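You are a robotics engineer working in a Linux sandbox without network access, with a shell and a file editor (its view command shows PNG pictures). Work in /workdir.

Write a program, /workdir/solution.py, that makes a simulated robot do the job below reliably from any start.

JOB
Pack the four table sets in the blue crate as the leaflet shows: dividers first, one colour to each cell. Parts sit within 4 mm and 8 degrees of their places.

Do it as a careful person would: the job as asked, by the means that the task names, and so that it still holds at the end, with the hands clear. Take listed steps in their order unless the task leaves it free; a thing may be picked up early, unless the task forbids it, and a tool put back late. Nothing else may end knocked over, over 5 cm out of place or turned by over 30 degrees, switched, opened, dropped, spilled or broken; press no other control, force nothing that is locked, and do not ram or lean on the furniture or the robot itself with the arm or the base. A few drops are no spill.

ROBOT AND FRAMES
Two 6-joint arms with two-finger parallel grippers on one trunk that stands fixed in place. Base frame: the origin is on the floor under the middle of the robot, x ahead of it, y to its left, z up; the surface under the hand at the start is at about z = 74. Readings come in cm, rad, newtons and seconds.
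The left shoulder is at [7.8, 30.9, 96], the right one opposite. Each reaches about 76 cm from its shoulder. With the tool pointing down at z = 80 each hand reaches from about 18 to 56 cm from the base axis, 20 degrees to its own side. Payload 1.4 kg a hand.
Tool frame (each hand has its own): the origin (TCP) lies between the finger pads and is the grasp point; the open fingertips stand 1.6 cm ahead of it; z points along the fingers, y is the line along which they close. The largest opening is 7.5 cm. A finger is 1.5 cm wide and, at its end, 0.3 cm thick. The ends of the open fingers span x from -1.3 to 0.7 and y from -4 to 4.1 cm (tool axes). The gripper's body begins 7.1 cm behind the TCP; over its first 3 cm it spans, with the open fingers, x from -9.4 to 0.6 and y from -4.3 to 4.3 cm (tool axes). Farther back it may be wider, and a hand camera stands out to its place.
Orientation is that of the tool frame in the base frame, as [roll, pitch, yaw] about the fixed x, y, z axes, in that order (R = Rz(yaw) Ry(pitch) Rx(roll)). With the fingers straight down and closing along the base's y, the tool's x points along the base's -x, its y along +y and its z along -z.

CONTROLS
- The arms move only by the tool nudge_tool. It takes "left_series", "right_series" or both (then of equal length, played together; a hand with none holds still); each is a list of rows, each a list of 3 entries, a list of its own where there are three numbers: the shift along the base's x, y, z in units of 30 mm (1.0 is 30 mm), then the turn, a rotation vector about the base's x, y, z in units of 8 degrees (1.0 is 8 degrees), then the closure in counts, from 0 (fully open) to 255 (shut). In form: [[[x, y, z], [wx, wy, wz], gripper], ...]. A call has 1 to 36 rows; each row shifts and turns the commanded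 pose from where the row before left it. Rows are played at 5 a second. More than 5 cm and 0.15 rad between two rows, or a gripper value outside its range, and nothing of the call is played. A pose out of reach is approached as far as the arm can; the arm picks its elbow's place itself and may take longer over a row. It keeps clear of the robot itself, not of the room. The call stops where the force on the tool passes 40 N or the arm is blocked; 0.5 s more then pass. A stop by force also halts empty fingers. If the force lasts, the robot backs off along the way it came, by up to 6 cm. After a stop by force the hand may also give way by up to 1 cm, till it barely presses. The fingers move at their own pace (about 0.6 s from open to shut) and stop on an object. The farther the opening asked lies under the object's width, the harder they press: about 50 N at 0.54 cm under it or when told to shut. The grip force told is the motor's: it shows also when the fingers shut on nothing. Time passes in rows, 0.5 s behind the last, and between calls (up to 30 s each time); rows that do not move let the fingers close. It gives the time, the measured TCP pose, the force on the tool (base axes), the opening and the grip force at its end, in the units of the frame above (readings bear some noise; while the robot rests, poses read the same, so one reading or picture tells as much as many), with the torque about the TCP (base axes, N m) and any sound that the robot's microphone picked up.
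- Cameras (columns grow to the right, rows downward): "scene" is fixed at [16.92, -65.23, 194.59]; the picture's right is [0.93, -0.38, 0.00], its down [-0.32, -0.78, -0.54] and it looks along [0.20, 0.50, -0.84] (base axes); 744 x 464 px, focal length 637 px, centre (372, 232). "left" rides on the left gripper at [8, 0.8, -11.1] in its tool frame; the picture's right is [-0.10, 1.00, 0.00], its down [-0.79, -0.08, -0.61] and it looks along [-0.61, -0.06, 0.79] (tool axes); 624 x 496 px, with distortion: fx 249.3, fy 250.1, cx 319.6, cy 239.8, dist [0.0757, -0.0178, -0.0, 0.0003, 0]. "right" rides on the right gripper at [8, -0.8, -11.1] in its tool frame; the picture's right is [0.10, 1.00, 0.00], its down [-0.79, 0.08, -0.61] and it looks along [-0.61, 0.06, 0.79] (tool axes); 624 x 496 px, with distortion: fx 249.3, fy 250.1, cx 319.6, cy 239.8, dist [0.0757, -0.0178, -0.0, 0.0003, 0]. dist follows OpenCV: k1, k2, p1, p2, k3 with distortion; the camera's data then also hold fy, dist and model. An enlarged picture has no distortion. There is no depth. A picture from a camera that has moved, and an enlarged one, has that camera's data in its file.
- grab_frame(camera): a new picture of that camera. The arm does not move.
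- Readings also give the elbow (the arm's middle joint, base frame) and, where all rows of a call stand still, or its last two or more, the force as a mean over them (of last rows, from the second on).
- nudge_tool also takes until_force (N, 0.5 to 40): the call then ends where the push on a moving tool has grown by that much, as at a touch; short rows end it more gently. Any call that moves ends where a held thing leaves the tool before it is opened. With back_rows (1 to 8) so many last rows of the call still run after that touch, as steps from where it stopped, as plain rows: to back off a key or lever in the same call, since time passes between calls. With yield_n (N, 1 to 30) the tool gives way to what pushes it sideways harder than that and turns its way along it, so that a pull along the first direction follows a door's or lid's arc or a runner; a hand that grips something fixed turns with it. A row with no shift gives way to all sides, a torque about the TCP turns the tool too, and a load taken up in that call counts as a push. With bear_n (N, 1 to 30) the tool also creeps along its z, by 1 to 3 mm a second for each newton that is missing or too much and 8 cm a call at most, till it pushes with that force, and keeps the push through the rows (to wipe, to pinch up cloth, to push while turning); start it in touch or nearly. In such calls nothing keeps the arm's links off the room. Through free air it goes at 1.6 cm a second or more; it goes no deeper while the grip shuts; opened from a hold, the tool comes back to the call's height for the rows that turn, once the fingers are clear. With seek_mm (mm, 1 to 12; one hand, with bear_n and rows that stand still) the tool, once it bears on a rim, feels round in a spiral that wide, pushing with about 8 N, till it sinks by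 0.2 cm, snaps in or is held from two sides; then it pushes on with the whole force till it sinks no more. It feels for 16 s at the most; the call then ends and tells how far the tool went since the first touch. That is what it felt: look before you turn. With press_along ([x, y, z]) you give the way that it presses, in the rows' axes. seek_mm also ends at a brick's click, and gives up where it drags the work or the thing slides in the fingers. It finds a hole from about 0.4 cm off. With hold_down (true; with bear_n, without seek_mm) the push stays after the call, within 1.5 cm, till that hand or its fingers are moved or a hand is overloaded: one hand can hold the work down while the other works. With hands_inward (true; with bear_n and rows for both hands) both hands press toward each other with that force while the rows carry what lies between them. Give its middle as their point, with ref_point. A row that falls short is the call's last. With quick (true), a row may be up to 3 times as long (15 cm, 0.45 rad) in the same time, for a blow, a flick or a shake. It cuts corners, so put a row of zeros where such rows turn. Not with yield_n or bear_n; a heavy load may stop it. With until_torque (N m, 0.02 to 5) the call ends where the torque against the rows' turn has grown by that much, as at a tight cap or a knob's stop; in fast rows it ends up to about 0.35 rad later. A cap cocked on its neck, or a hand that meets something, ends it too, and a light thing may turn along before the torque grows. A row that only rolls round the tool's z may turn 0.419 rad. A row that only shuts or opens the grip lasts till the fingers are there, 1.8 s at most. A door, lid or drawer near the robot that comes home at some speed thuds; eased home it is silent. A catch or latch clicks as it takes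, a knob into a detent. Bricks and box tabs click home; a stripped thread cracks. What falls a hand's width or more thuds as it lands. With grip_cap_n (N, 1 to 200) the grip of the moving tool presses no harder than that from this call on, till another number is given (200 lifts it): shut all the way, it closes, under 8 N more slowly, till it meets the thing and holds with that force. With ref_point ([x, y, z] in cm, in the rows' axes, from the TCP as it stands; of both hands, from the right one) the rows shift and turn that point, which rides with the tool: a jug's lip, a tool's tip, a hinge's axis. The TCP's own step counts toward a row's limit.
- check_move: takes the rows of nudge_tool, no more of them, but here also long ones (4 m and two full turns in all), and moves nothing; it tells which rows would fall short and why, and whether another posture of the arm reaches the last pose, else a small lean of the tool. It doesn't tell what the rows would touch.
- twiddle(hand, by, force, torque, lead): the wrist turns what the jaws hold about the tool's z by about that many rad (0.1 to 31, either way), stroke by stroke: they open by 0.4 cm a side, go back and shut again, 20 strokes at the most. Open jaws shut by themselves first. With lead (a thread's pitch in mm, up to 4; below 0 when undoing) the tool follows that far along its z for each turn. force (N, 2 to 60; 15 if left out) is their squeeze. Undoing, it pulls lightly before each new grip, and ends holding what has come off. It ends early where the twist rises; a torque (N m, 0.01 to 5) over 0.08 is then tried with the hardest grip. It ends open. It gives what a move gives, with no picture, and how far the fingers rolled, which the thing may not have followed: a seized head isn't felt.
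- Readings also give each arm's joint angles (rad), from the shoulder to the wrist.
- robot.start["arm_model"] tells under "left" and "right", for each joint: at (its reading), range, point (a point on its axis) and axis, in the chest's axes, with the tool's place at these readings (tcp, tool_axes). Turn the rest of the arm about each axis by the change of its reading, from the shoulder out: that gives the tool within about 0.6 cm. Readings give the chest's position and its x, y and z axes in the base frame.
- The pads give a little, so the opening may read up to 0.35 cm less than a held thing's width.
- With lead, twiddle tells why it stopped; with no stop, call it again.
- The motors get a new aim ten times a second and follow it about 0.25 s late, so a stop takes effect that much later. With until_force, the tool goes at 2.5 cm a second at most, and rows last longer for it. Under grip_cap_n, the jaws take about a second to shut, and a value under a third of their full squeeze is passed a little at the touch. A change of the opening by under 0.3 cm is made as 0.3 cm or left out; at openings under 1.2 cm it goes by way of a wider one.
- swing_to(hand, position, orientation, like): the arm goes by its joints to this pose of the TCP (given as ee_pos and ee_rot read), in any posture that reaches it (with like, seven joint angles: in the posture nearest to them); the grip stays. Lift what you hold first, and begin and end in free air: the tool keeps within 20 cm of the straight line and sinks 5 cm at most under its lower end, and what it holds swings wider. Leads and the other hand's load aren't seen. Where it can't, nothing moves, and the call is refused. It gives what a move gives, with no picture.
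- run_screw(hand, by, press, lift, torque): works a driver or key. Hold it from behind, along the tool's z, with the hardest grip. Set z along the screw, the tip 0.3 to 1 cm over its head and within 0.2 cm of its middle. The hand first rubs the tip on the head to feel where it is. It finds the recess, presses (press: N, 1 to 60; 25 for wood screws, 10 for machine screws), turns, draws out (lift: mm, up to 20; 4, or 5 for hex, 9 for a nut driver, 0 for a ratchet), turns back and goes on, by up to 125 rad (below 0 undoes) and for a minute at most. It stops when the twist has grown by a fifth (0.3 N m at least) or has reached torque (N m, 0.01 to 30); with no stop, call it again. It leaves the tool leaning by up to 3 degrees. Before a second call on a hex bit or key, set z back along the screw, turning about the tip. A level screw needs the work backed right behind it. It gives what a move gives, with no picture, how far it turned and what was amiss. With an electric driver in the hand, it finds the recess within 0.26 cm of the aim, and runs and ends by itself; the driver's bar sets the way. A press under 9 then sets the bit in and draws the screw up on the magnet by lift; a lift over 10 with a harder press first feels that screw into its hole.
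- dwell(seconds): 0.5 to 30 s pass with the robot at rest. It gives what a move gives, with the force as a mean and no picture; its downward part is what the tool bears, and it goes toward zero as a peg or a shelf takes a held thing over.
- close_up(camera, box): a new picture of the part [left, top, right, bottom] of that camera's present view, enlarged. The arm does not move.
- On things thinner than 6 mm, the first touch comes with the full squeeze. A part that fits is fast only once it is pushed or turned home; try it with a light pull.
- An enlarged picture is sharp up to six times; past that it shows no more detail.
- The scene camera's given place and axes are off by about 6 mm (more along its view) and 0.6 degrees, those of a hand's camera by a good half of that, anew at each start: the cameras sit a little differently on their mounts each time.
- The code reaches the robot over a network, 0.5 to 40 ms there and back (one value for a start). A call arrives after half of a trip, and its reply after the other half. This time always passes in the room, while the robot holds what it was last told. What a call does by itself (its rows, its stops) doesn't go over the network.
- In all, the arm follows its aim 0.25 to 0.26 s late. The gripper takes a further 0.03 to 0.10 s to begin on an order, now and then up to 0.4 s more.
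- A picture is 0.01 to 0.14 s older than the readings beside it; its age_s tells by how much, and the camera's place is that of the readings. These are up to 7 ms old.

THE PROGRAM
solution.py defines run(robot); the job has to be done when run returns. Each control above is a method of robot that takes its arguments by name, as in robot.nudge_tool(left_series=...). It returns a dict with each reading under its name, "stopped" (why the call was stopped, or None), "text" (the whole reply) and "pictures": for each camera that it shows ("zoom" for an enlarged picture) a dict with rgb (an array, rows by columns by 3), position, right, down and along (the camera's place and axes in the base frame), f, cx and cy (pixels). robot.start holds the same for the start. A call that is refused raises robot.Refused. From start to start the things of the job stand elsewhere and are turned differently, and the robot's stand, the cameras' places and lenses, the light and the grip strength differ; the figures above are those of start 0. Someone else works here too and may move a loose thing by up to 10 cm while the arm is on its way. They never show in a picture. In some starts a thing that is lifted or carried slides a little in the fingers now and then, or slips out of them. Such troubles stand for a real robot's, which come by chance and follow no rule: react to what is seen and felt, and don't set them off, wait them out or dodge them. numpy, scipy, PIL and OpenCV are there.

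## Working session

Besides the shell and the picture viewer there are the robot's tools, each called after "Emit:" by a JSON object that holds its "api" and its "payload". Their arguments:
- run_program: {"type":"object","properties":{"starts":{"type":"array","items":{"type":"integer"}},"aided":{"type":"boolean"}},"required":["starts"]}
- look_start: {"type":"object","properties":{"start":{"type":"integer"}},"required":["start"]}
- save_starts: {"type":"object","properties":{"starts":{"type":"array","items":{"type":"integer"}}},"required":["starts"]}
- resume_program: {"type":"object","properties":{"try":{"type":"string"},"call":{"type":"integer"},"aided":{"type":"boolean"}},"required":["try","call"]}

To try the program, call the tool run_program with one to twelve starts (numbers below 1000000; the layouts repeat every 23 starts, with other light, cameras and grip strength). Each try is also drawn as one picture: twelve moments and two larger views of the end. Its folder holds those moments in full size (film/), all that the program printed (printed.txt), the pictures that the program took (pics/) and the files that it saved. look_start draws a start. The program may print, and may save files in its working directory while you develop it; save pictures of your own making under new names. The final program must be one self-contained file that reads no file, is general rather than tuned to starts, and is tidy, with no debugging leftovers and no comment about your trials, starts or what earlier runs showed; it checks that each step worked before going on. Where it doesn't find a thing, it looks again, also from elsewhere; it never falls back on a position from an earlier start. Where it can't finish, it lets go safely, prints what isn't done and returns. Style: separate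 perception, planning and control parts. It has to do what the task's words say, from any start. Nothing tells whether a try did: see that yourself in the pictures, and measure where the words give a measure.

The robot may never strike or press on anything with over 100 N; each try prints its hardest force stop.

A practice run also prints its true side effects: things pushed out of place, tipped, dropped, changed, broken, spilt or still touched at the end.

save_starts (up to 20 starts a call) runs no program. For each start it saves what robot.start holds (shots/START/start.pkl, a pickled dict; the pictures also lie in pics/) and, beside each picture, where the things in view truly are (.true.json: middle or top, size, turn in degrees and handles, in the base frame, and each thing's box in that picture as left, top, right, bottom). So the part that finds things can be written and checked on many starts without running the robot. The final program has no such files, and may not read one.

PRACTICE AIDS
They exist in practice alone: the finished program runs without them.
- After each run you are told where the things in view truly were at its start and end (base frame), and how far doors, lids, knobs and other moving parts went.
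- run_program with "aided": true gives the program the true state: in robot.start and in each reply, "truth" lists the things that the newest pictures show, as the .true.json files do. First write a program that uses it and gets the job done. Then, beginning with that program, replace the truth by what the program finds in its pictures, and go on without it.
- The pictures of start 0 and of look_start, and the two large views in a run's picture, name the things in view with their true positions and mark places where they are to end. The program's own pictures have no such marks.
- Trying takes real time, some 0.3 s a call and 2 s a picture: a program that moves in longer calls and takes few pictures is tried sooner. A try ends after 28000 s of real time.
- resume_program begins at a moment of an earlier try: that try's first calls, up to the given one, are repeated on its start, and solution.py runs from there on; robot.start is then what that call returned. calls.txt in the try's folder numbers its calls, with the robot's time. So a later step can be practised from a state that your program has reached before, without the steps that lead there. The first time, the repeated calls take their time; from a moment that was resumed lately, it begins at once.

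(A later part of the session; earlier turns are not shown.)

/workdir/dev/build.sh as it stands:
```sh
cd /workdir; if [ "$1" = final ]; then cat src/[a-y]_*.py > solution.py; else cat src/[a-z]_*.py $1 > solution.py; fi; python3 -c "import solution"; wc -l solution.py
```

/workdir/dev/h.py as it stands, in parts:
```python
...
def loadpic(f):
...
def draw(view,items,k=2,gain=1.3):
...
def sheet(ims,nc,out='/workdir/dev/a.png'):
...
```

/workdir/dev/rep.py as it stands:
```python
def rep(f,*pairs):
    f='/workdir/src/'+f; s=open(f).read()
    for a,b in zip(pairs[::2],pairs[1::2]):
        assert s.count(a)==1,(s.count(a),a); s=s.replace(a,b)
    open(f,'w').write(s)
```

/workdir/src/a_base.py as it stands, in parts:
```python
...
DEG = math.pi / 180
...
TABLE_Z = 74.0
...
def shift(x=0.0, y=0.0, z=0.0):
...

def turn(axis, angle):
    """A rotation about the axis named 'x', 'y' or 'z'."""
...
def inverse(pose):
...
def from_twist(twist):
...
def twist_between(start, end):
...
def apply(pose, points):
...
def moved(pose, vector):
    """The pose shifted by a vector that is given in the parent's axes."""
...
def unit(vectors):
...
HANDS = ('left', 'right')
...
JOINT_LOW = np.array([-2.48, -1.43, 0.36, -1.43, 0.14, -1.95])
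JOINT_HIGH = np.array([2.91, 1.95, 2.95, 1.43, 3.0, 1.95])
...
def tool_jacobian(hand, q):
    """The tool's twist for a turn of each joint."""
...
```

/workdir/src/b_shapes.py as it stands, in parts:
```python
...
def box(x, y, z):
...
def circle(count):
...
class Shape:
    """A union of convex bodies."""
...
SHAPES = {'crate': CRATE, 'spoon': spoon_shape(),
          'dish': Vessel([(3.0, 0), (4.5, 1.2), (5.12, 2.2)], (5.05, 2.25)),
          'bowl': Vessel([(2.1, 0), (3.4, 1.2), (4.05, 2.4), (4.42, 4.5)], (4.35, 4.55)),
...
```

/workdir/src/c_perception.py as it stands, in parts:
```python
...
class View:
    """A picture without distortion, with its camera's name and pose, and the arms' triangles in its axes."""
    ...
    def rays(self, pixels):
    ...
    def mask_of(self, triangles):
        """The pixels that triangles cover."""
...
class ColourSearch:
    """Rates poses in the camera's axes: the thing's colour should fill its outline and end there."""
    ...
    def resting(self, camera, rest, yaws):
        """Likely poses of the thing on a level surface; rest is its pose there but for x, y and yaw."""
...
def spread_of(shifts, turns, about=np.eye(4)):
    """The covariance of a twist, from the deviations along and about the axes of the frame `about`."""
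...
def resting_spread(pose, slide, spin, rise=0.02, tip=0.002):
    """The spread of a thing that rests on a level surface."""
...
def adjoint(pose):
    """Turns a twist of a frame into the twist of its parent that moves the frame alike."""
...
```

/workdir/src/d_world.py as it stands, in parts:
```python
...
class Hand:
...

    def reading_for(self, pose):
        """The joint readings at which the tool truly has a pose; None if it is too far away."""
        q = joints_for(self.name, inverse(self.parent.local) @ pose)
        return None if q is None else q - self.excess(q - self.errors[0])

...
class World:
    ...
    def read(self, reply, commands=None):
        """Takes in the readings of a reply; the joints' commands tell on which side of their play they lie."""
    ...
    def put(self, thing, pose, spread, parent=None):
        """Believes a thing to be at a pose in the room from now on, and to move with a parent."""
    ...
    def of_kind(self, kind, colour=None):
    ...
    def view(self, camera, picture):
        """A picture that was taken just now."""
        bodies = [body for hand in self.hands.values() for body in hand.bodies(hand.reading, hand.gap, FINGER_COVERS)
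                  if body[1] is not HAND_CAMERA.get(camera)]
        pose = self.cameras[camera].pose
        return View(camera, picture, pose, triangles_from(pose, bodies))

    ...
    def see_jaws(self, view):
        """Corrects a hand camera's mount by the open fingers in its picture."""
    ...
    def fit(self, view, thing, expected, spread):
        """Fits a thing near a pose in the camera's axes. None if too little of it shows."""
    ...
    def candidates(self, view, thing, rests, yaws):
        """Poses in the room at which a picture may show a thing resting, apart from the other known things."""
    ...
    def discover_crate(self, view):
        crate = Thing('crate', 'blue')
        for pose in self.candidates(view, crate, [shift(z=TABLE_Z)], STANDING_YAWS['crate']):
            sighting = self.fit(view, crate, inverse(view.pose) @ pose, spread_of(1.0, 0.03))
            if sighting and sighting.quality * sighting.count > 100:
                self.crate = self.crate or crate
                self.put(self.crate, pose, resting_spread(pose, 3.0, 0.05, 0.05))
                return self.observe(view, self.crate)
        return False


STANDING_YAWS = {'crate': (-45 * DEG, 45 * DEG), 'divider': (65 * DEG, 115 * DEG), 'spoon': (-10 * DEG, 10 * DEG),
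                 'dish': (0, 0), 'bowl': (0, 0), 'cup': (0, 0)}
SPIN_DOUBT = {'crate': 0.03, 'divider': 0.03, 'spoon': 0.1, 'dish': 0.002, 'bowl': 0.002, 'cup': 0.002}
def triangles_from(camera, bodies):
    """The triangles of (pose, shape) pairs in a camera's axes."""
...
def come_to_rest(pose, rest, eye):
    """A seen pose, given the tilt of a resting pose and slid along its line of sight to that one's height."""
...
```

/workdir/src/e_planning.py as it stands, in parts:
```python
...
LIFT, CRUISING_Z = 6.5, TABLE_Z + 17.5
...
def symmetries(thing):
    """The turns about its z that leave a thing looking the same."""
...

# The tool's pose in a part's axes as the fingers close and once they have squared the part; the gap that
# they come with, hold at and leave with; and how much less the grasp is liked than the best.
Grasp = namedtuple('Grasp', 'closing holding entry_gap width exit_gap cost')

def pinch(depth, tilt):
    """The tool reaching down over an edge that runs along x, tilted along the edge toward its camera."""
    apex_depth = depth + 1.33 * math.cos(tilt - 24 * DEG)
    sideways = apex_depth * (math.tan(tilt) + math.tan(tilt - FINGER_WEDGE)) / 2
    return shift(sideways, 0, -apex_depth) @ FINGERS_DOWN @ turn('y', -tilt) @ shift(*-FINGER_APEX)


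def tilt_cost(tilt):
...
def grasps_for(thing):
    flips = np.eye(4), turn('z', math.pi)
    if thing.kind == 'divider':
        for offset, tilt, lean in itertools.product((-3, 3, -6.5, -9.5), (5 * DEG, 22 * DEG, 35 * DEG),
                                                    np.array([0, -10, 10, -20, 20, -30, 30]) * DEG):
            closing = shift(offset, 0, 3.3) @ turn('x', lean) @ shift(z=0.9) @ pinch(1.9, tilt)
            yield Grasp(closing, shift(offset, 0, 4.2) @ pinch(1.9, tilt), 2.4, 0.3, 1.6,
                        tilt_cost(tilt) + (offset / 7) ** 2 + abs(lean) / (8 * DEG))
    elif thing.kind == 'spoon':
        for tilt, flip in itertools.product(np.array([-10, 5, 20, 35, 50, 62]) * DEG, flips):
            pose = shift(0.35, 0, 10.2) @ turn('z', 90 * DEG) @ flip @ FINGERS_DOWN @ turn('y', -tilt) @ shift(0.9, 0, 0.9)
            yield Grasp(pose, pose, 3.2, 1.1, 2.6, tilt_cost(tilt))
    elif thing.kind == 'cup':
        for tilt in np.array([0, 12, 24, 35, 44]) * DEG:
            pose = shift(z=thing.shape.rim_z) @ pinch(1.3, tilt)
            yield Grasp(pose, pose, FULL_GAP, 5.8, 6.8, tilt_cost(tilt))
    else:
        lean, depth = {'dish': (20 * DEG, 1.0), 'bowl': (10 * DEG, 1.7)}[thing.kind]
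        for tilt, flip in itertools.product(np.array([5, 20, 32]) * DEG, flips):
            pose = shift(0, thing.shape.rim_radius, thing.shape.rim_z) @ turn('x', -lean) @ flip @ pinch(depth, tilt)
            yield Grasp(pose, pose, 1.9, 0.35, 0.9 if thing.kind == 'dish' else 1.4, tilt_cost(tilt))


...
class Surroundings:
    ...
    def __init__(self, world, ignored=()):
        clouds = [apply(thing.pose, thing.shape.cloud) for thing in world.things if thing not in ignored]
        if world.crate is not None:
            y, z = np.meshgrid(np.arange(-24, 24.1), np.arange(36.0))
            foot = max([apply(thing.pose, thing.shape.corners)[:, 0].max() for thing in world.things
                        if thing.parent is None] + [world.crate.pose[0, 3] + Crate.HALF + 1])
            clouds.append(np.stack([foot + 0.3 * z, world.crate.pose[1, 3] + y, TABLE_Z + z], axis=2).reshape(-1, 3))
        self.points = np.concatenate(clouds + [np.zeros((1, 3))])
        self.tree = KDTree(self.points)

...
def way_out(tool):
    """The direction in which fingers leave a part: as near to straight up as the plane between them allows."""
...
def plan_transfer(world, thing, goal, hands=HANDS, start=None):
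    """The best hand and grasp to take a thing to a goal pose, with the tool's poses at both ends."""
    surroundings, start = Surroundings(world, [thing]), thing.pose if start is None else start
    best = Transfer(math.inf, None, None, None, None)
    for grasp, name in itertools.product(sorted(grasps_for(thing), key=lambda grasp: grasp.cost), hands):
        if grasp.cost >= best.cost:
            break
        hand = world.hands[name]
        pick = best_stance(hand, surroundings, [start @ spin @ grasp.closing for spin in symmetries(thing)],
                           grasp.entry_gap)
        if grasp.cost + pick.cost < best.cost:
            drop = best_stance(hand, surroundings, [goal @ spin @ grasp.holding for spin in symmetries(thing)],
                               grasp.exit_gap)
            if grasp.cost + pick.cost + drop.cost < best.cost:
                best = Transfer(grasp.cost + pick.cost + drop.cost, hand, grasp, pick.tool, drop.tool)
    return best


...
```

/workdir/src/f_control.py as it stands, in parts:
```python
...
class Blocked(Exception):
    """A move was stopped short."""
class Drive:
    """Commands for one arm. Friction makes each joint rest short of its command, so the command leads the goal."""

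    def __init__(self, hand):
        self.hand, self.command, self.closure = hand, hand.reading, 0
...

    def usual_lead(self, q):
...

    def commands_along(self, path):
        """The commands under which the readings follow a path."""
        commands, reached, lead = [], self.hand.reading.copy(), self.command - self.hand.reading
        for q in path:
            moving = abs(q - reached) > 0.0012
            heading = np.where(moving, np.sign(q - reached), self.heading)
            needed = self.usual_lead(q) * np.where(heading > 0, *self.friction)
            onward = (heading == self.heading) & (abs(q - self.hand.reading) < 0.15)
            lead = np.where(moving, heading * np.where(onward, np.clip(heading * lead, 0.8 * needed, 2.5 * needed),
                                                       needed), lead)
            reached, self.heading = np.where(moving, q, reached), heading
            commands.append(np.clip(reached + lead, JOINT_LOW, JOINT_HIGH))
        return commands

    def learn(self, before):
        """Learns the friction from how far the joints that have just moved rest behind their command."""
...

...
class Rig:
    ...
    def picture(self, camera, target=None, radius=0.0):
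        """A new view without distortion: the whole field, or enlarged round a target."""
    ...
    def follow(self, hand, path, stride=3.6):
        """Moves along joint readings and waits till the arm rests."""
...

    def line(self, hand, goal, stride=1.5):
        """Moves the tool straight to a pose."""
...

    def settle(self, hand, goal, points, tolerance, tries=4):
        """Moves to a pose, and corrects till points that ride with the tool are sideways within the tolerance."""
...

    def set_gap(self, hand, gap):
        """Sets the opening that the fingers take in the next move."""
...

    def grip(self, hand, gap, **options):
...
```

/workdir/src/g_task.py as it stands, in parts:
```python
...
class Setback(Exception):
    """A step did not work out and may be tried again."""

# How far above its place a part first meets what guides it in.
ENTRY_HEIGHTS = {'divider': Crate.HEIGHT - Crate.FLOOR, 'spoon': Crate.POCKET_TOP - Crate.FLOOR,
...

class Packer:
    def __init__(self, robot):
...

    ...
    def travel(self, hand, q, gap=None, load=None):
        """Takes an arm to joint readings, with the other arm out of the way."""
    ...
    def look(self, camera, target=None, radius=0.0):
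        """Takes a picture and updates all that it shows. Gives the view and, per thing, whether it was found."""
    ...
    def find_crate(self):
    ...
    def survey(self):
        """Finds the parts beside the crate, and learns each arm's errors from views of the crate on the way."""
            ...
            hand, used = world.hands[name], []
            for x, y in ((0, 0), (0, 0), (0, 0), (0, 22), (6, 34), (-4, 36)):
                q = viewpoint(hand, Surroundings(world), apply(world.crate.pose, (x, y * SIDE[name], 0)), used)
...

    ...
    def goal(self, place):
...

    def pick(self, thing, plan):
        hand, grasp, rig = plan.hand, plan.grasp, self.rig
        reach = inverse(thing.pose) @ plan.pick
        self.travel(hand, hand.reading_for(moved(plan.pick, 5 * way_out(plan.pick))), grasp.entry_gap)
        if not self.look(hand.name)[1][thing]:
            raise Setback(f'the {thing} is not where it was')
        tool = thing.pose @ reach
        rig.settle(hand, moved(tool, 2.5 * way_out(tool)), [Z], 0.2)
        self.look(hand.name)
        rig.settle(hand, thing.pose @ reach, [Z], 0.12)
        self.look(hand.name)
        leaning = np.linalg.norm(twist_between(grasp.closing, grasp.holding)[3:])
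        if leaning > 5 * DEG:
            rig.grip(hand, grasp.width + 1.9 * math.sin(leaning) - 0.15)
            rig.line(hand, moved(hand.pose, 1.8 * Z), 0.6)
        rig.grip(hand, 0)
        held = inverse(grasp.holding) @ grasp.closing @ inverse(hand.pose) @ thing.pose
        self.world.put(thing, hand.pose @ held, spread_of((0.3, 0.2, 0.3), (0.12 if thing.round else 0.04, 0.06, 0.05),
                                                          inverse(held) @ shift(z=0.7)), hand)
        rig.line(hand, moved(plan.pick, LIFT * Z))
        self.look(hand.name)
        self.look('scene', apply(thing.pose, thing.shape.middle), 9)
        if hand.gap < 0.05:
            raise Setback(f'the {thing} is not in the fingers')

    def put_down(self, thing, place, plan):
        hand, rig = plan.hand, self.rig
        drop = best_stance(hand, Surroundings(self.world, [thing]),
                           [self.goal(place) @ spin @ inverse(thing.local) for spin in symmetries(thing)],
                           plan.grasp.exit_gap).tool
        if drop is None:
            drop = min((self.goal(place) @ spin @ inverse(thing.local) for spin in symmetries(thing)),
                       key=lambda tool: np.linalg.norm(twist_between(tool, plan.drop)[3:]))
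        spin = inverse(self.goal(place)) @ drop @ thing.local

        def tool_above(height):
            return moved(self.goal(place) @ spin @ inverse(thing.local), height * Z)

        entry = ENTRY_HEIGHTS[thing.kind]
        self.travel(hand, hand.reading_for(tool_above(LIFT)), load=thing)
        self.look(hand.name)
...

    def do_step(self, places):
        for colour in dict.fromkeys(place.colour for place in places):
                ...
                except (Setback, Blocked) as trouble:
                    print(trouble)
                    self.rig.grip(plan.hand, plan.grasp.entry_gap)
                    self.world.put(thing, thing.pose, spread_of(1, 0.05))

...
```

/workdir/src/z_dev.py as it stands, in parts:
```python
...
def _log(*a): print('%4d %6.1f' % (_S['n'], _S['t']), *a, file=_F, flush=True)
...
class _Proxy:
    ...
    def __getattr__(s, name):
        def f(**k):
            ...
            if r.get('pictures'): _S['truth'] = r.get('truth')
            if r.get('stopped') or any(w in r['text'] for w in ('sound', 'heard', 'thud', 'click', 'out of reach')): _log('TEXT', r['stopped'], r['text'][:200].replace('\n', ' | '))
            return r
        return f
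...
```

```bash
cd /workdir; cat > dev/e.py <<'E'
exec(open('/workdir/dev/rep.py').read())
s=open('/workdir/src/f_control.py').read()
i=s.index('    def commands_along'); j=s.index('    def learn')
s=s[:i]+'''    def commands_along(self, path):
        """The commands under which the readings follow a path. A joint that is to stay is eased off."""
        commands, reached, lead = [], self.hand.reading, self.command - self.hand.reading
        limit = self.usual_lead(reached) * np.where(abs(path - reached).max(axis=0) > self.LEAST_TURN, 2.5, 0.5)
        lead = np.clip(lead, -limit, limit)
        for q in path:
            moving = abs(q - reached) > self.LEAST_TURN
            self.heading = np.where(moving, np.sign(q - reached), self.heading)
            needed = self.usual_lead(q) * np.where(self.heading > 0, *self.friction)
            sticking = self.heading * lead - abs(q - self.hand.reading) / 4
            lead, reached = np.where(moving, [self.heading * np.maximum(needed, sticking), q], [lead, reached])
            commands.append(np.clip(reached + lead, JOINT_LOW, JOINT_HIGH))
        return commands

'''+s[j:]
s=s.replace('''the command leads the goal."""
''','''the command leads the goal."""
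    LEAST_TURN = 0.0012
''')
i=s.index('    def settle'); j=s.index('    def set_gap')
s=s[:i]+'''    def aim(self, hand, points, targets, tolerance):
        """Trims the wrist till the shoulder alone can lower points that ride with the tool onto their targets.

        The wrist makes the finest steps. Of the targets' heights, only the first counts."""
        weights = np.array([1, 1, 1] + [1, 1, 0] * (len(points) - 1))
        reluctance = np.diag([1e3, 0, 1e3, 1, 1, 3])
        for _ in range(8):
            rates = np.vstack([hand.rates(point) for point in points]) * weights[:, None]
            misses = (targets - apply(hand.pose, points)).ravel() * weights
            trim = np.linalg.solve(rates.T @ rates + reluctance ** 2, rates.T @ misses) * (0, 0, 0, 1, 1, 1)
            if np.linalg.norm((rates @ trim).reshape(-1, 3)[:, :2], axis=1).max() < tolerance:
                break
            self.follow(hand, [hand.reading + trim])

    def lower(self, hand, point, height, stride=0.6):
        """Takes a point that rides with the tool to a height, by the shoulder alone. Gives how far it stays above."""
        turn_needed = (height - apply(hand.pose, point)[2]) / hand.rates(point)[2, 1]
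        self.follow(hand, [hand.reading + turn_needed * np.eye(6)[1]], stride)
        return apply(hand.pose, point)[2] - height

'''+s[j:]
open('/workdir/src/f_control.py','w').write(s)
rep('d_world.py','''    def reading_for(self, pose):''','''    def rates(self, point):
        """How a point that rides with the tool moves through the room for a turn of each joint."""
        return self.pose[:3, :3] @ adjoint(shift(*-point))[:3] @ tool_jacobian(self.name, self.reading)

    def reading_for(self, pose):''',
'''        for pose in self.candidates(view, crate, [shift(z=TABLE_Z)], STANDING_YAWS['crate']):
            sighting = self.fit(view, crate, inverse(view.pose) @ pose, spread_of(1.0, 0.03))
            if sighting and sighting.quality * sighting.count > 100:
                self.crate = self.crate or crate
''','''        search = ColourSearch(view, crate, 50, view.mask_of(view.robot))
        for pose in search.resting(view.pose, shift(z=TABLE_Z), STANDING_YAWS['crate']):
            sighting = self.fit(view, crate, pose, spread_of(2.0, 0.06))
            if sighting and sighting.quality * sighting.count > 90:
                pose = come_to_rest(view.pose @ sighting.pose, shift(z=TABLE_Z), view.pose[:3, 3])
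                self.crate = self.crate or crate
''')
s=open('/workdir/src/g_task.py').read()
i=s.index('    def pick'); j=s.index('    def do_step')
s=s[:i]+'''    def pick(self, thing, plan):
        hand, grasp, rig = plan.hand, plan.grasp, self.rig
        reach = inverse(thing.pose) @ plan.pick
        self.travel(hand, hand.reading_for(moved(plan.pick, 4 * way_out(plan.pick))), grasp.entry_gap)
        if not self.look(hand.name)[1][thing]:
            raise Setback(f'the {thing} is not where it was')
        tool = thing.pose @ reach
        rig.line(hand, moved(tool, 2.5 * way_out(tool)), moved(tool, 0.4 * way_out(tool)))
        self.look(hand.name)
        tips = apply(thing.pose @ reach, [Z])
        rig.aim(hand, [Z], tips, 0.12)
        for _ in range(3):
            if apply(hand.pose, Z)[2] > tips[0, 2] + 0.12:
                rig.lower(hand, Z, tips[0, 2])
        leaning = np.linalg.norm(twist_between(grasp.closing, grasp.holding)[3:])
        if thing.kind == 'divider' and leaning > 5 * DEG:
            rig.grip(hand, grasp.width + 1.9 * math.sin(leaning) - 0.15)
            rig.line(hand, moved(hand.pose, 1.8 * Z), stride=0.6)
        rig.grip(hand, 0)
        held = inverse(grasp.holding) @ grasp.closing @ inverse(hand.pose) @ thing.pose
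        self.world.put(thing, hand.pose @ held, spread_of((0.3, 0.2, 0.3), (0.15 if thing.round else 0.04, 0.06, 0.05),
                                                          inverse(held) @ shift(z=0.7)), hand)
        rig.line(hand, moved(plan.pick, LIFT * Z))
        self.look(hand.name)
        self.look('scene', apply(thing.pose, thing.shape.middle), 9)
        if hand.gap < 0.05:
            raise Setback(f'the {thing} is not in the fingers')

    def tool_for(self, thing, seat, height=0.0):
        """The tool's pose that holds a thing above a seat, which is a pose in the crate's axes."""
        return moved(self.world.crate.pose @ seat @ inverse(thing.local), height * Z)

    def aim_at(self, thing, seat, points, tolerance):
        """Aims points of a held thing at where they are in a seat. Gives the first one's height there."""
        targets = apply(self.world.crate.pose @ seat, points)
        self.rig.aim(thing.parent, apply(thing.local, points), targets, tolerance)
        return targets[0, 2]

    def lower(self, thing, point, height):
        return self.rig.lower(thing.parent, apply(thing.local, point), height)

    def look_at_work(self, hand):
        self.look('scene', self.world.crate.pose[:3, 3] + 4 * Z, 17)
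        self.look(hand.name)

    def insert_divider(self, thing, seat):
        """Dips the end that the hand's camera can't see into its slot, slides it home, and lets the other down."""
        hand, rig = thing.parent, self.rig
        ends = np.array([12.7 * X, -12.7 * X])

        def slanted(short, height, slant):
            return seat @ shift(12.7 - short, 0, height) @ turn('y', slant * DEG) @ shift(-12.7)

        rig.line(hand, self.tool_for(thing, slanted(0.3, 4.9, 4.5)))
        self.look_at_work(hand)
        top = self.aim_at(thing, slanted(0.3, 4.2, 4.5), ends, 0.07)
        if self.lower(thing, ends[0], top - 0.9) > 0.55:
            raise Setback('A missed')
        rig.line(hand, self.tool_for(thing, slanted(-0.25, 3.1, 4.5)), stride=0.6)
        self.look_at_work(hand)
        rig.line(hand, self.tool_for(thing, slanted(-0.25, 3.1, 0)), self.tool_for(thing, seat, -0.2), stride=0.7)

    def insert_spoon(self, thing, seat):
        hand, rig = thing.parent, self.rig
        rig.line(hand, self.tool_for(thing, seat, 3.7))
        self.look_at_work(hand)
        top = self.aim_at(thing, moved(seat, 3 * Z), [0 * Z], 0.07)
        if self.lower(thing, 0 * Z, top - 0.8) > 0.5:
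            raise Setback('spoon missed')
        rig.line(hand, self.tool_for(thing, seat, 1.8), self.tool_for(thing, seat, -0.1), stride=0.7)

    def set_vessel(self, thing, seat):
        hand, rig = thing.parent, self.rig
        rig.line(hand, self.tool_for(thing, seat, 5), self.tool_for(thing, seat, 0.9))
        self.look_at_work(hand)
        self.lower(thing, 0 * Z, self.aim_at(thing, seat, [0 * Z], 0.07) - 0.15)

    def put_down(self, thing, place, plan):
        hand, rig = plan.hand, self.rig
        seat = min((place.local @ spin for spin in symmetries(thing)),
                   key=lambda seat: np.linalg.norm(twist_between(self.tool_for(thing, seat), plan.drop)[3:]))
        self.travel(hand, hand.reading_for(self.tool_for(thing, seat, LIFT)), load=thing)
        self.look(hand.name)
        {'divider': self.insert_divider, 'spoon': self.insert_spoon}.get(thing.kind, self.set_vessel)(thing, seat)
        self.look(hand.name)
        rig.grip(hand, plan.grasp.exit_gap)
        pose = self.world.crate.pose @ seat
        self.world.put(thing, pose, resting_spread(pose, 0.25, SPIN_DOUBT[thing.kind], 0.25, 0.03), self.world.crate)
        rig.line(hand, moved(hand.pose, 5 * way_out(hand.pose)))
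        self.look_at_work(hand)

'''+s[j:]
s=s.replace("((0, 0), (0, 0), (0, 0), (0, 22), (6, 34), (-4, 36))","((0, 0), (0, 0), (0, 0), (0, 22), (6, 34), (-8, 42), (0, 48))")
i=s.index('# How far above its place'); j=s.index('class Packer')
s=s[:i]+s[j:]
open('/workdir/src/g_task.py','w').write(s)
s=open('/workdir/src/f_control.py').read()
i=s.index('    def line'); j=s.index('    def aim')
s=s[:i]+'''    def line(self, hand, *goals, stride=1.5):
        """Moves the tool straight from pose to pose."""
        path = []
        for start, end in zip((hand.pose,) + goals, goals):
            twist = twist_between(start, end)
            count = math.ceil(max(np.linalg.norm(twist[:3]), 20 * np.linalg.norm(twist[3:])) / 0.4 + 1e-9)
            path += [hand.reading_for(start @ from_twist(twist * k / count)) for k in range(1, count + 1)]
        if any(q is None for q in path):
            raise Blocked('out of reach')
        self.follow(hand, path, stride)

'''+s[j:]
open('/workdir/src/f_control.py','w').write(s)
E
python3 dev/e.py
cat > dev/x3.py <<'E'
def _pack(p):
    global grasps_for
    w=p.world; rig=p.rig
    for name in HANDS: w.see_jaws(rig.picture(name))
    p.find_crate(); p.survey()
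    for kind,lean,depth,tilt in (('dish',0,.7,20),('dish',0,1.1,20),('dish',12,.7,20),('dish',12,1.1,20),('dish',20,1.0,5),('dish',30,1.1,20),('bowl',0,1.7,5),('bowl',10,1.7,5)):
        t=min(w.of_kind(kind,'green'),key=lambda t:t.pose[0,3]*(1 if kind=='dish' else -1))
        pose = shift(0, t.shape.rim_radius, t.shape.rim_z) @ turn('x', -lean*DEG) @ pinch(depth, tilt*DEG)
        grasps_for=lambda t:[Grasp(pose,pose,1.9,.35,1.5,0)]
        plan=plan_transfer(w,t,t.pose); _log('EXP',kind,lean,depth,tilt); P=t.pose
        try: p.pick(t,plan)
        except Setback as e: _log(e)
        T=_S['truth']; _log([ (x['centre'],x['tilt']) for x in (T.get('things') if isinstance(T,dict) else T) if x['name'].startswith('green') and x['name'].endswith(kind)])
        rig.line(plan.hand,plan.pick); rig.grip(plan.hand,1.9)
        w.put(t,P,resting_spread(P,.6,.002))
        rig.line(plan.hand, moved(plan.hand.pose, 5 * way_out(plan.hand.pose))); p.look(plan.hand.name)
Packer.pack=_pack
E
sh dev/build.sh dev/x3.py
```

```text
1711 solution.py
```

Emit:
{"api": "run_program", "payload": {"starts": [12], "aided": true}}

```text
start 12: the program ran to its end; ended at 120 s after 59 calls; force stops 0; side effects: none; picture: runs/012_start12/film.png
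truly, at the start (base frame, cm): blue crate middle [44.5, 17.0, 76.3], turned -90.0 degrees; yellow divider middle [57.1, -14.8, 76.5], turned -92.0 degrees; red divider middle [60.4, -14.9, 76.5], turned -92.0 degrees; white side dish middle [33.3, 54.0, 75.6], turned -89.0 degrees; white soup bowl middle [35.4, -4.4, 76.7], turned -92.0 degrees; white tasting cup middle [56.1, 58.6, 77.2], turned -89.0 degrees; white soup spoon middle [33.1, -26.7, 80.7], turned -92.0 degrees; green side dish middle [31.6, 40.1, 75.6], turned -35.0 degrees; green soup bowl middle [35.0, -16.2, 76.7], turned -92.0 degrees; green tasting cup middle [56.2, 50.8, 77.2], turned -89.0 degrees; green soup spoon middle [38.7, -26.9, 80.7], turned -92.0 degrees; white side dish middle [45.8, 54.1, 75.6], turned -89.0 degrees; white soup bowl middle [47.2, -16.7, 76.7], turned -92.0 degrees; white tasting cup middle [56.4, 35.2, 77.2], turned -89.0 degrees; white soup spoon middle [44.3, -27.1, 80.7], turned -92.0 degrees; green side dish middle [46.0, 40.6, 75.6], turned -89.0 degrees
truly, at the end (base frame, cm): blue crate middle [44.5, 17.0, 76.3], turned -90.0 degrees; yellow divider middle [57.1, -14.8, 76.5], turned -92.0 degrees; red divider middle [60.4, -14.9, 76.5], turned -92.0 degrees; white side dish middle [33.3, 54.0, 75.6], turned -89.0 degrees; white soup bowl middle [35.4, -4.4, 76.7], turned -92.0 degrees; white tasting cup middle [56.1, 58.6, 77.2], turned -89.0 degrees; white soup spoon middle [33.1, -26.7, 80.7], turned -92.0 degrees; green side dish middle [30.5, 41.9, 75.7], turned -45.0 degrees; green soup bowl middle [35.0, -16.2, 76.7], turned -92.0 degrees; green tasting cup middle [56.2, 50.8, 77.2], turned -89.0 degrees; green soup spoon middle [38.7, -26.9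, 80.7], turned -92.0 degrees; white side dish middle [45.8, 54.1, 75.6], turned -89.0 degrees; white soup bowl middle [47.2, -16.7, 76.7], turned -92.0 degrees; white tasting cup middle [56.4, 35.2, 77.2], turned -89.0 degrees; white soup spoon middle [44.3, -27.1, 80.7], turned -92.0 degrees; green side dish middle [46.0, 40.6, 75.6], turned -89.0 degrees
olution.py", line 1672, in _
    q0 = h.reading.copy(); o(rig, h, path, *a, **k); _EV.append(('follow', _S['n'], h.name, q0, path[-1], rig.drives[h].command, h.reading.copy(), rig.drives[h].heading.copy()))
                           ~^^^^^^^^^^^^^^^^^^^^^^^
  File "solution.py", line 1355, in follow
    self.play(hand, drive.rows(drive.commands_along(path), stride) + drive.pause(3))
    ~~~~~~~~~^^^^^^^^^^^^^^^^^^^^^^^^^^^^^^^^^^^^^^^^^^^^^^^^^^^^^^^^^^^^^^^^^^^^^^^
  File "solution.py", line 1350, in play
    raise Blocked(reply['stopped'] or 'out of reach')
<run_path>.Blocked: out of reach

real 151 s cpu 12
```

```bash
cd /workdir; sed -n '/SURVEY/,/Traceback/p' runs/012_start12/log.txt | cut -c1-260; tail -3 runs/012_start12/calls.txt | cut -c1-300
```

```text
  40   79.5 SURVEY 18 bcr0 [44.7 17.2] wbo1 [ 47.7 -16.5] wdi2 [45.8 54.4] gbo3 [48.1 -4.6] gdi4 [46.1 40.9] ydi5 [ 57.7 -14.5] gdi6 [31.7 40.2] wdi7 [33.3 54. ] wcu8 [56.  59.1] wcu9 [56.5 35.4] gcu10 [56.2 51.2] gcu11 [56.3 43.3] gbo12 [ 35.5 -16. ] wbo13 [3
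  40   79.5 EXP dish 0 0.7 20
  40   79.5 PICK gdi6 left cost 0.0 [31.66 40.21 74.4 ] z [ 0.34  0.   -0.94] x [-0.94 -0.   -0.34]
  41   93.0   move r by [-23.86 -17.18   6.96] miss [-1.3 -2.2 -1.5] dq [-1  6  1 -3 14  3] F [ 5 -3  4] gap 7.5
  42   97.1   move l by [ 17.36  -6.8  -18.14] miss [-0.7  0.3  2. ] dq [  0 -11   3   2   4   3] F [0 1 4] gap 1.91
  43   97.1 look l  bcr0:0.97(9),91 gdi6:0.97(6),67 | d [ 0.2  0.8  0.9  0.5 -0.1 -0.6] true-est [ 0.8 -0.2  1.4] tilt 0/0
  44   99.5   move l by [ 0.17 -0.19 -3.75] miss [ 0.1 -0.1  1.2] dq [-1 -6  2  0 -3 -2] F [1 1 4] gap 1.91
  45   99.5 look l  bcr0:0.97(2),64 gdi6:0.92(3),60 | d [ 0.4 -0.2  0.2  0.  -0.3 -0.1] true-est [ 0.7 -0.1  1.4] tilt 0/0
  46  100.9   move l by [0.32 0.18 0.05] miss [-0.6 -0.3 -0. ] dq [-1  0  0  3 -1  0] F [1 1 1] gap 1.91
  47  103.2   move l by [-0.31 -0.2  -0.54] miss [1.  0.3 1.6] dq [ 1 -6  1 -1  1  0] F [-2  1  3] gap 1.91
  48  104.6   move l by [-0.1  -0.06 -0.17] miss [-0.3  0.3 -0.3] dq [-2  1  0  0 -1  0] F [-2 -2  4] gap 1.91
  49  105.7   grip 0 {} -> 0.67 59.9
  50  108.6   move l by [-0.16  0.3   6.4 ] miss [-3.2 -2.1 -4.6] dq [ 1 11  7 -1  2  1] F [ 0 -2 -5] gap 0.25
  51  108.6 look l  bcr0:1.00(4),113 gdi6:0.88(23),67 | d [ -1.7  15.8 -25.9  33.1   1.6   5.9] true-est [-1.8  3.5  5.6] tilt 33/34
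  52  108.6 look s  gdi6:1.00(16),23 | d [-1.8  5.   0.7 -0.4 -0.4 -1.3] true-est [0.3 1.  3.2] tilt 33/34
  52  108.6 HELD [ -6.8  20.8 -26.8] axis in tool [-0.34 -0.56 -0.76] planned [-0.34  0.   -0.94]
  52  108.6 [([30.6, 41.4, 79.0], 33), ([46.0, 40.6, 75.6], 0)]
  53  111.7   move l by [ 0.33  0.3  -6.08] miss [-1.1 10.3 11.8] dq [-17 -33 -21  45  23  -6] F [-3  2 14] gap 0.55
  54  112.8   grip 1.9 {} -> 1.95 0.1
  55  115.5   move l by [ 0.03 -0.08  5.05] miss [-1.2 -0.5 -0.7] dq [-1  1  1  2  0  0] F [-1  1 -4] gap 1.95
  56  115.5 look l  bcr0:1.00(4),92 gdi6:0.99(17),69 | d [-11.9  16.2  -0.1   0.2   0.5  -0.3] true-est [0.4 0.6 1.8] tilt 2/0
  56  115.5 EXP dish 0 1.1 20
  56  115.5 PICK gdi6 left cost 0.0 [30.53 41.77 74.39] z [ 0.33  0.09 -0.94] x [-0.91 -0.24 -0.34]
  57  118.0   move l by [-1.67  0.77 -1.29] miss [ 0.9 -0.9  0.1] dq [ 5 -2  2 -3  1  0] F [ 5  3 -1] gap 1.95
  58  118.0 look l  bcr0:0.99(1),76 gdi6:0.98(3),67 | d [ 0.7  0.2  0.3  0.1  0.1 -0. ] true-est [0.4 0.8 1.8] tilt 2/0
  59  119.5 TEXT None time: 119.5 | left_ee_pos: [28.69, 46.23, 78.44] | left_ee_rot: [-3.126, 0.319, -2.904] | left_force: [0.0, -2.4, 3.4] | left_moment: [-0.05, 0.05, -0.06] | left_finger_gap: 1.95 | left_finger_force: 0.0 | left_joi
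  59  119.5 Traceback (most recent call last):
57 118.0 s nudge_tool
58 118.0 s close_up
59 119.5 s nudge_tool
```

```bash
cd /workdir; cat > dev/t10.py <<'E'
exec(open('/workdir/dev/rp.py').read())
st,ev=pickle.load(open('runs/012_start12/events.pkl','rb'))
e=[e for e in ev if e[0]=='read'][-1]; print(e)
print(st['arm_model']['left']); print(st['text'][-600:])
E
python3 dev/t10.py; ls runs/012_start12 runs/012_start12/film; cat runs/012_start12/printed.txt | tail -5
```

```text
('read', 59, {'time': 119.5, 'left_ee_pos': [28.69, 46.23, 78.44], 'left_ee_rot': [-3.126, 0.319, -2.904], 'left_force': [0.0, -2.4, 3.4], 'left_moment': [-0.05, 0.05, -0.06], 'left_finger_gap': 1.95, 'left_finger_force': 0.0, 'left_joint angles': [-0.644, 0.241, 0.0, 2.421, 0.192, 1.431, -0.389], 'left_elbow': [12.6, 35.0, 121.59], 'left hand out of reach, approached as far as the arm can': "row 5 (row 5: the arm would meet the robot's body; short by 0.8 cm and 0.0 rad)", 'right_ee_pos': [20.88, -48.24, 99.17], 'right_ee_rot': [-3.129, 0.138, 2.259], 'right_force': [3.3, -1.9, 1.4], 'right_moment': [0.04, 0.09, 0.01], 'right_finger_gap': 7.5, 'right_finger_force': 0.1, 'right_joint angles': [-0.878, -0.098, 0.0, 1.857, 1.244, 1.583, 0.003], 'right_elbow': [5.58, -29.6, 122.29], "left joints allow a turn about the tool's z of": [1.745, -2.618]}, {'left': array([-0.65,  0.31,  2.44,  0.11,  1.44, -0.38]), 'right': array([-0.88, -0.11,  1.86,  1.24,  1.58,  0.01])})
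{'at': [-0.54594, 0.08744, 0.0, 1.70588, 1.34931, 1.57882, -0.53966], 'range': [[-2.58309, 3.01942], [-1.53589, 2.05949], [0.0, 0.0], [0.03491, 3.05433], [-1.53589, 1.53589], [0.03491, 3.10669], [-2.05949, 2.05949]], 'point': [[6.0, 30.0, -4.09], [7.71, 31.04, 0.0], [7.71, 31.04, 0.0], [9.68, 32.23, 26.3], [31.24, 45.33, 26.74], [34.6, 47.38, 19.34], [31.21, 45.35, 15.81]], 'axis': [[0.0, 0.0, -1.0], [-0.5192, 0.8547, 0.0], [0.0, 0.0, 0.0], [-0.5192, 0.8547, 0.0], [-0.5192, 0.8547, 0.0], [0.8547, 0.5192, -0.0011], [0.0051, -0.0064, 1.0]], 'slides': [False, False, False, False, False, False, False], 'tcp': [26.74, 45.4, 2.74], 'tool_axes': [[-1.0, -0.0062, 0.0051], [-0.0061, 1.0, 0.0064], [-0.0051, 0.0064, -1.0]]}
135]
left_force: [0.6, 0.3, -0.6]
left_moment: [0.04, -0.01, 0.05]
left_finger_gap: 7.5
left_finger_force: 0.0
left_joint angles: [-0.546, 0.087, 0.0, 1.705, 1.349, 1.58, -0.539]
left_elbow: [9.69, 32.19, 122.28]
right_ee_pos: [30.32, -13.87, 96.07]
right_ee_rot: [3.127, 0.002, -3.137]
right_force: [-1.0, -0.1, -0.4]
right_moment: [-0.01, 0.0, 0.0]
right_finger_gap: 7.5
right_finger_force: 0.2
right_joint angles: [0.506, 0.215, 0.0, 1.665, 1.255, 1.56, 0.503]
right_elbow: [12.71, -26.3, 121.79]
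chest position: [-0.01, -0.0, 96.01]
chest axes: [[1.0, 0.0, 0.0], [0.0, 1.0, 0.0], [0.0, 0.0, 1.0]]
runs/012_start12:
calls.txt
events.pkl
film
film.png
log.txt
ov009.jpg
ov011.jpg
ov013.jpg
ov015.jpg
ov017.jpg
ov019.jpg
ov021.jpg
ov022.jpg
ov023.jpg
ov026.jpg
ov028.jpg
ov030.jpg
ov032.jpg
ov034.jpg
ov036.jpg
ov038.jpg
ov039.jpg
ov040.jpg
ov043.jpg
ov045.jpg
ov051.jpg
ov052.jpg
ov056.jpg
ov058.jpg
pics
printed.txt
solution.py

runs/012_start12/film:
00_0s.png
01_5s.png
02_20s.png
03_29s.png
04_43s.png
05_52s.png
06_67s.png
07_76s.png
08_100s.png
09_106s.png
10_118s.png
11_120s.png
  File "solution.py", line 1350, in play
    raise Blocked(reply['stopped'] or 'out of reach')
<run_path>.Blocked: out of reach

real 151 s cpu 12
```

```bash
cd /workdir; cat > dev/t10.py <<'E'
exec(open('/workdir/dev/h.py').read())
ims=[]
for s in (3,0,5,8):
    p=loadpic(f'shots/{s}/pics/000_scene.png'); T=shift(*p['position']); T[:3,:3]=np.column_stack([p[a] for a in('right','down','along')]); v=View('scene',p,T,None)
    if s==3:
      for z in (86,88,89.3,90,92):
        r=v.rays(np.array([[140,222],[422,374],[338,446.]]))@T[:3,:3].T; print(z,(T[:3,3]+r*((z-T[2,3])/r[:,2:]))[:,:2].ravel())
    B=Shape([box((-12,13),(-41,41),(85.3,89.3))]); ims.append(draw(v,[(apply(inverse(T),B.edge_points[::3]),(255,0,255),'')],1,2.5))
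sheet(ims,2)
E
python3 dev/t10.py
```

```text
86 [ -7.74  42.67  16.02 -43.15  -8.25 -44.38]
88 [ -8.38  40.27  14.98 -44.07  -8.87 -45.28]
89.3 [ -8.79  38.71  14.3  -44.67  -9.28 -45.86]
90 [ -9.02  37.88  13.93 -44.99  -9.5  -46.18]
92 [ -9.65  35.48  12.89 -45.91 -10.13 -47.07]
```

View /workdir/dev/a.png

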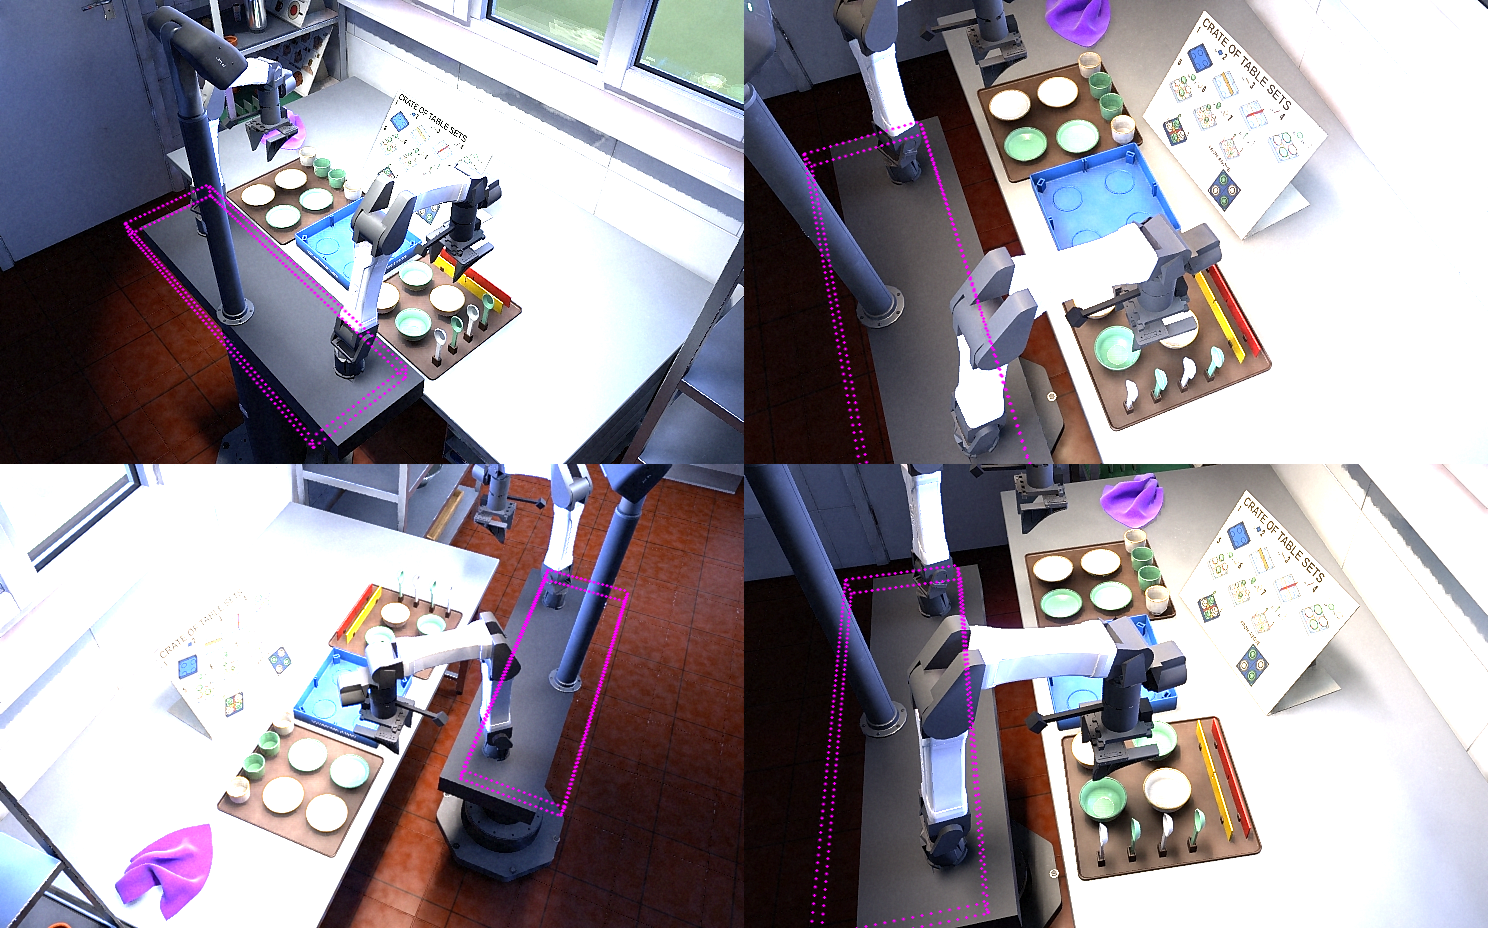

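```bash
cd /workdir; cat > dev/t10.py <<'E'
exec(open('/workdir/dev/h.py').read())
def cam(s):
    p=loadpic(f'shots/{s}/pics/000_scene.png'); T=shift(*p['position']); T[:3,:3]=np.column_stack([p[a] for a in('right','down','along')]); return View('scene',p,T,None)
def tri(*obs):
    A=0;b=0
    for s,u,v in obs:
        c=cam(s); r=unit(c.rays(np.array([[u,v]],float))[0]@c.pose[:3,:3].T); M=np.eye(3)-np.outer(r,r); A=A+M; b=b+M@c.pose[:3,3]
    return np.linalg.solve(A,b)
print(tri((3,235,316),(0,882-744,308),(5,565,683-464),(8,884-744,720-464)), tri((0,939-744,116),(5,439,773-464),(8,977-744,565-464)))
ims=[]
for s in (3,0,5,8):
    v=cam(s);T=v.pose
    B=Shape([box((-8,16),(-43.5,43.5),(81.5,86.5)),np.concatenate([2.8*circle(8)+(-4,0,z) for z in(86.5,143)]),box((-4,6),(-9,9),(137,146))]); ims.append(draw(v,[(apply(inverse(T),B.edge_points[::3]),(255,0,255),'')],.8,2))
sheet(ims,2)
E
python3 dev/t10.py
```

```text
[-4.03  0.1  85.03] [17.57 42.88 87.19]
```

View /workdir/dev/a.png

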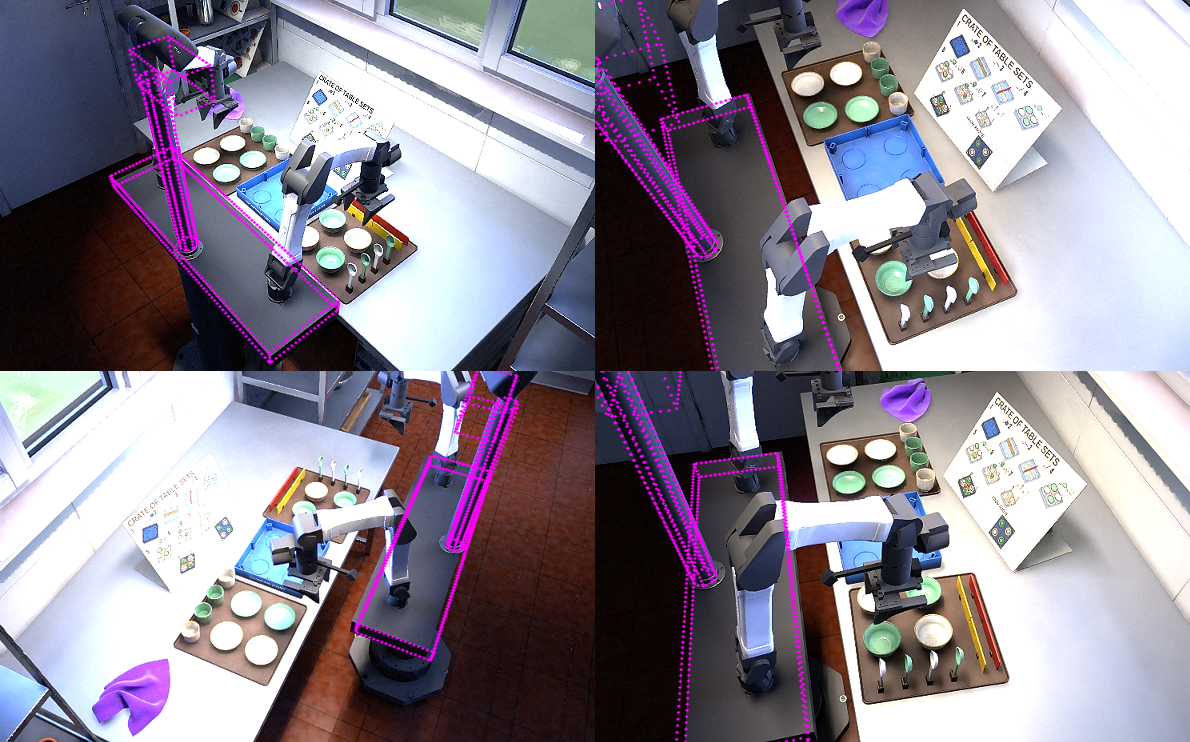

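```bash
cd /workdir; cat > dev/e.py <<'E'
exec(open('/workdir/dev/rep.py').read())
open('/workdir/src/b_shapes.py','a').write('''SHELF = (-8.0, 18.0), (-44.5, 44.5), (81.0, 88.0)
TRUNK = Shape([box(*SHELF), np.concatenate([3.3 * circle(8) + (-4, 0, z) for z in (88, 145)]),
               box((-8, 3), (-10, 10), (143, 153))])
''')
rep('b_shapes.py','(4.5, 1.2), (5.12, 2.2)','(4.47, 1.2), (5.12, 2.2)')
rep('d_world.py',"View(camera, picture, pose, triangles_from(pose, bodies))","View(camera, picture, pose, triangles_from(pose, bodies + [(np.eye(4), TRUNK)]))")
s=open('/workdir/src/e_planning.py').read()
i=s.index("# The tool's pose in a part's axes as"); j=s.index('def pinch')
s=s[:i]+'''# The tool's pose in a part's axes as the fingers close and once they have squared the part; the gap that they come
# with, hold at and leave with; how much less the grasp is liked than the best; and how the part stands in its place
# when it is let go.
Grasp = namedtuple('Grasp', 'closing holding entry_gap width exit_gap cost release', defaults=[np.eye(4)])


'''+s[j:]
i=s.index("    else:\n        lean, depth = {"); j=s.index('\n\n# ----',i)
s=s[:i]+'''    else:
        # A dish's wall is so flat that the fingers have room in its cell only if it is let go with their side raised.
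        flare, depth, raises = {'dish': (33, 1.1, (15, 22)), 'bowl': (10, 1.7, (0,))}[thing.kind]
        rim, foot = shift(0, thing.shape.rim_radius, thing.shape.rim_z), shift(y=-thing.shape.wall[0, 0])
        for tilt, flip, upright, raised in itertools.product(np.array([5, 20, 32]) * DEG, flips, (0, 0.4), raises):
            closing, holding = (rim @ turn('x', -lean * DEG) @ flip @ pinch(depth, tilt)
                                for lean in ((1 - upright) * flare, flare))
            yield Grasp(closing, holding, 1.9, 0.35, 2.3 if raised else 1.5, tilt_cost(tilt) + upright + raised / 10,
                        foot @ turn('x', raised * DEG) @ inverse(foot))
'''+s[j:]
s=s.replace("[goal @ spin @ grasp.holding for spin in symmetries(thing)],\n                               grasp.exit_gap)","[goal @ spin @ grasp.release @ grasp.holding\n                                                    for spin in symmetries(thing)], grasp.exit_gap)")
s=s.replace("        self.points = np.concatenate(clouds + [np.zeros((1, 3))])","""        clouds.append(box(np.arange(SHELF[0][1], 12, -1), np.arange(*SHELF[1]), np.linspace(*SHELF[2], 5)))
        self.points = np.concatenate(clouds)""")
open('/workdir/src/e_planning.py','w').write(s)
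rep('g_task.py',"@ inverse(hand.pose) @ thing.pose\n","@ inverse(hand.pose) @ thing.pose @ reach @ inverse(grasp.closing)\n",
"min((place.local @ spin for spin","min((place.local @ spin @ plan.grasp.release for spin",
"pose = self.world.crate.pose @ seat\n","pose = self.world.crate.pose @ seat @ inverse(plan.grasp.release)\n",
"self.tool_for(thing, seat, 5), self.tool_for(thing, seat, 0.9)","self.tool_for(thing, seat, 5.5), self.tool_for(thing, seat, 0.8)",
"                    print(trouble)\n","                    print(thing, trouble)\n")
rep('z_dev.py',"r['text'][:200].replace('\\n', ' | '))","[l for l in r['text'].split('\\n') if any(w in l for w in ('sound', 'heard', 'thud', 'click', 'out of reach', 'stop'))])")
E
python3 dev/e.py; sh dev/build.sh; python3 dev/t6.py 3 12 11
```

```text
1703 solution.py
3 19 [40.  7.]  div: r0.3(o-4 t5 l0) div: r0.7(o-4 t5 l0) dis: l1.6 l1.6 l1.6 l1.6 bow: l0.1 r0.1 r0.1 l0.1 cup: l0.2 l0.5 l0.8 l0.2 spo: inf r0.0 r3.2 r0.5 1s
12 19 [44. 17.]  div: r1.9(o-3 t35 l0) div: r2.9(o-7 t35 l10) dis: l1.6 l1.6 l1.6 l1.6 bow: l0.1 l0.1 r0.6 l0.1 cup: l0.4 l0.7 l0.9 l0.9 spo: l3.2 r0.9 r2.4 l2.9 1s
11 19 [50. 27.]  div: l4.2(o-7 t22 l20) div: l5.6(o-7 t22 l30) dis: l1.6 l1.6 l1.6 l1.6 bow: l0.1 l0.1 l0.1 l0.1 cup: l1.1 l1.6 inf l0.9 spo: l2.0 inf r4.6 l0.8 1s
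```

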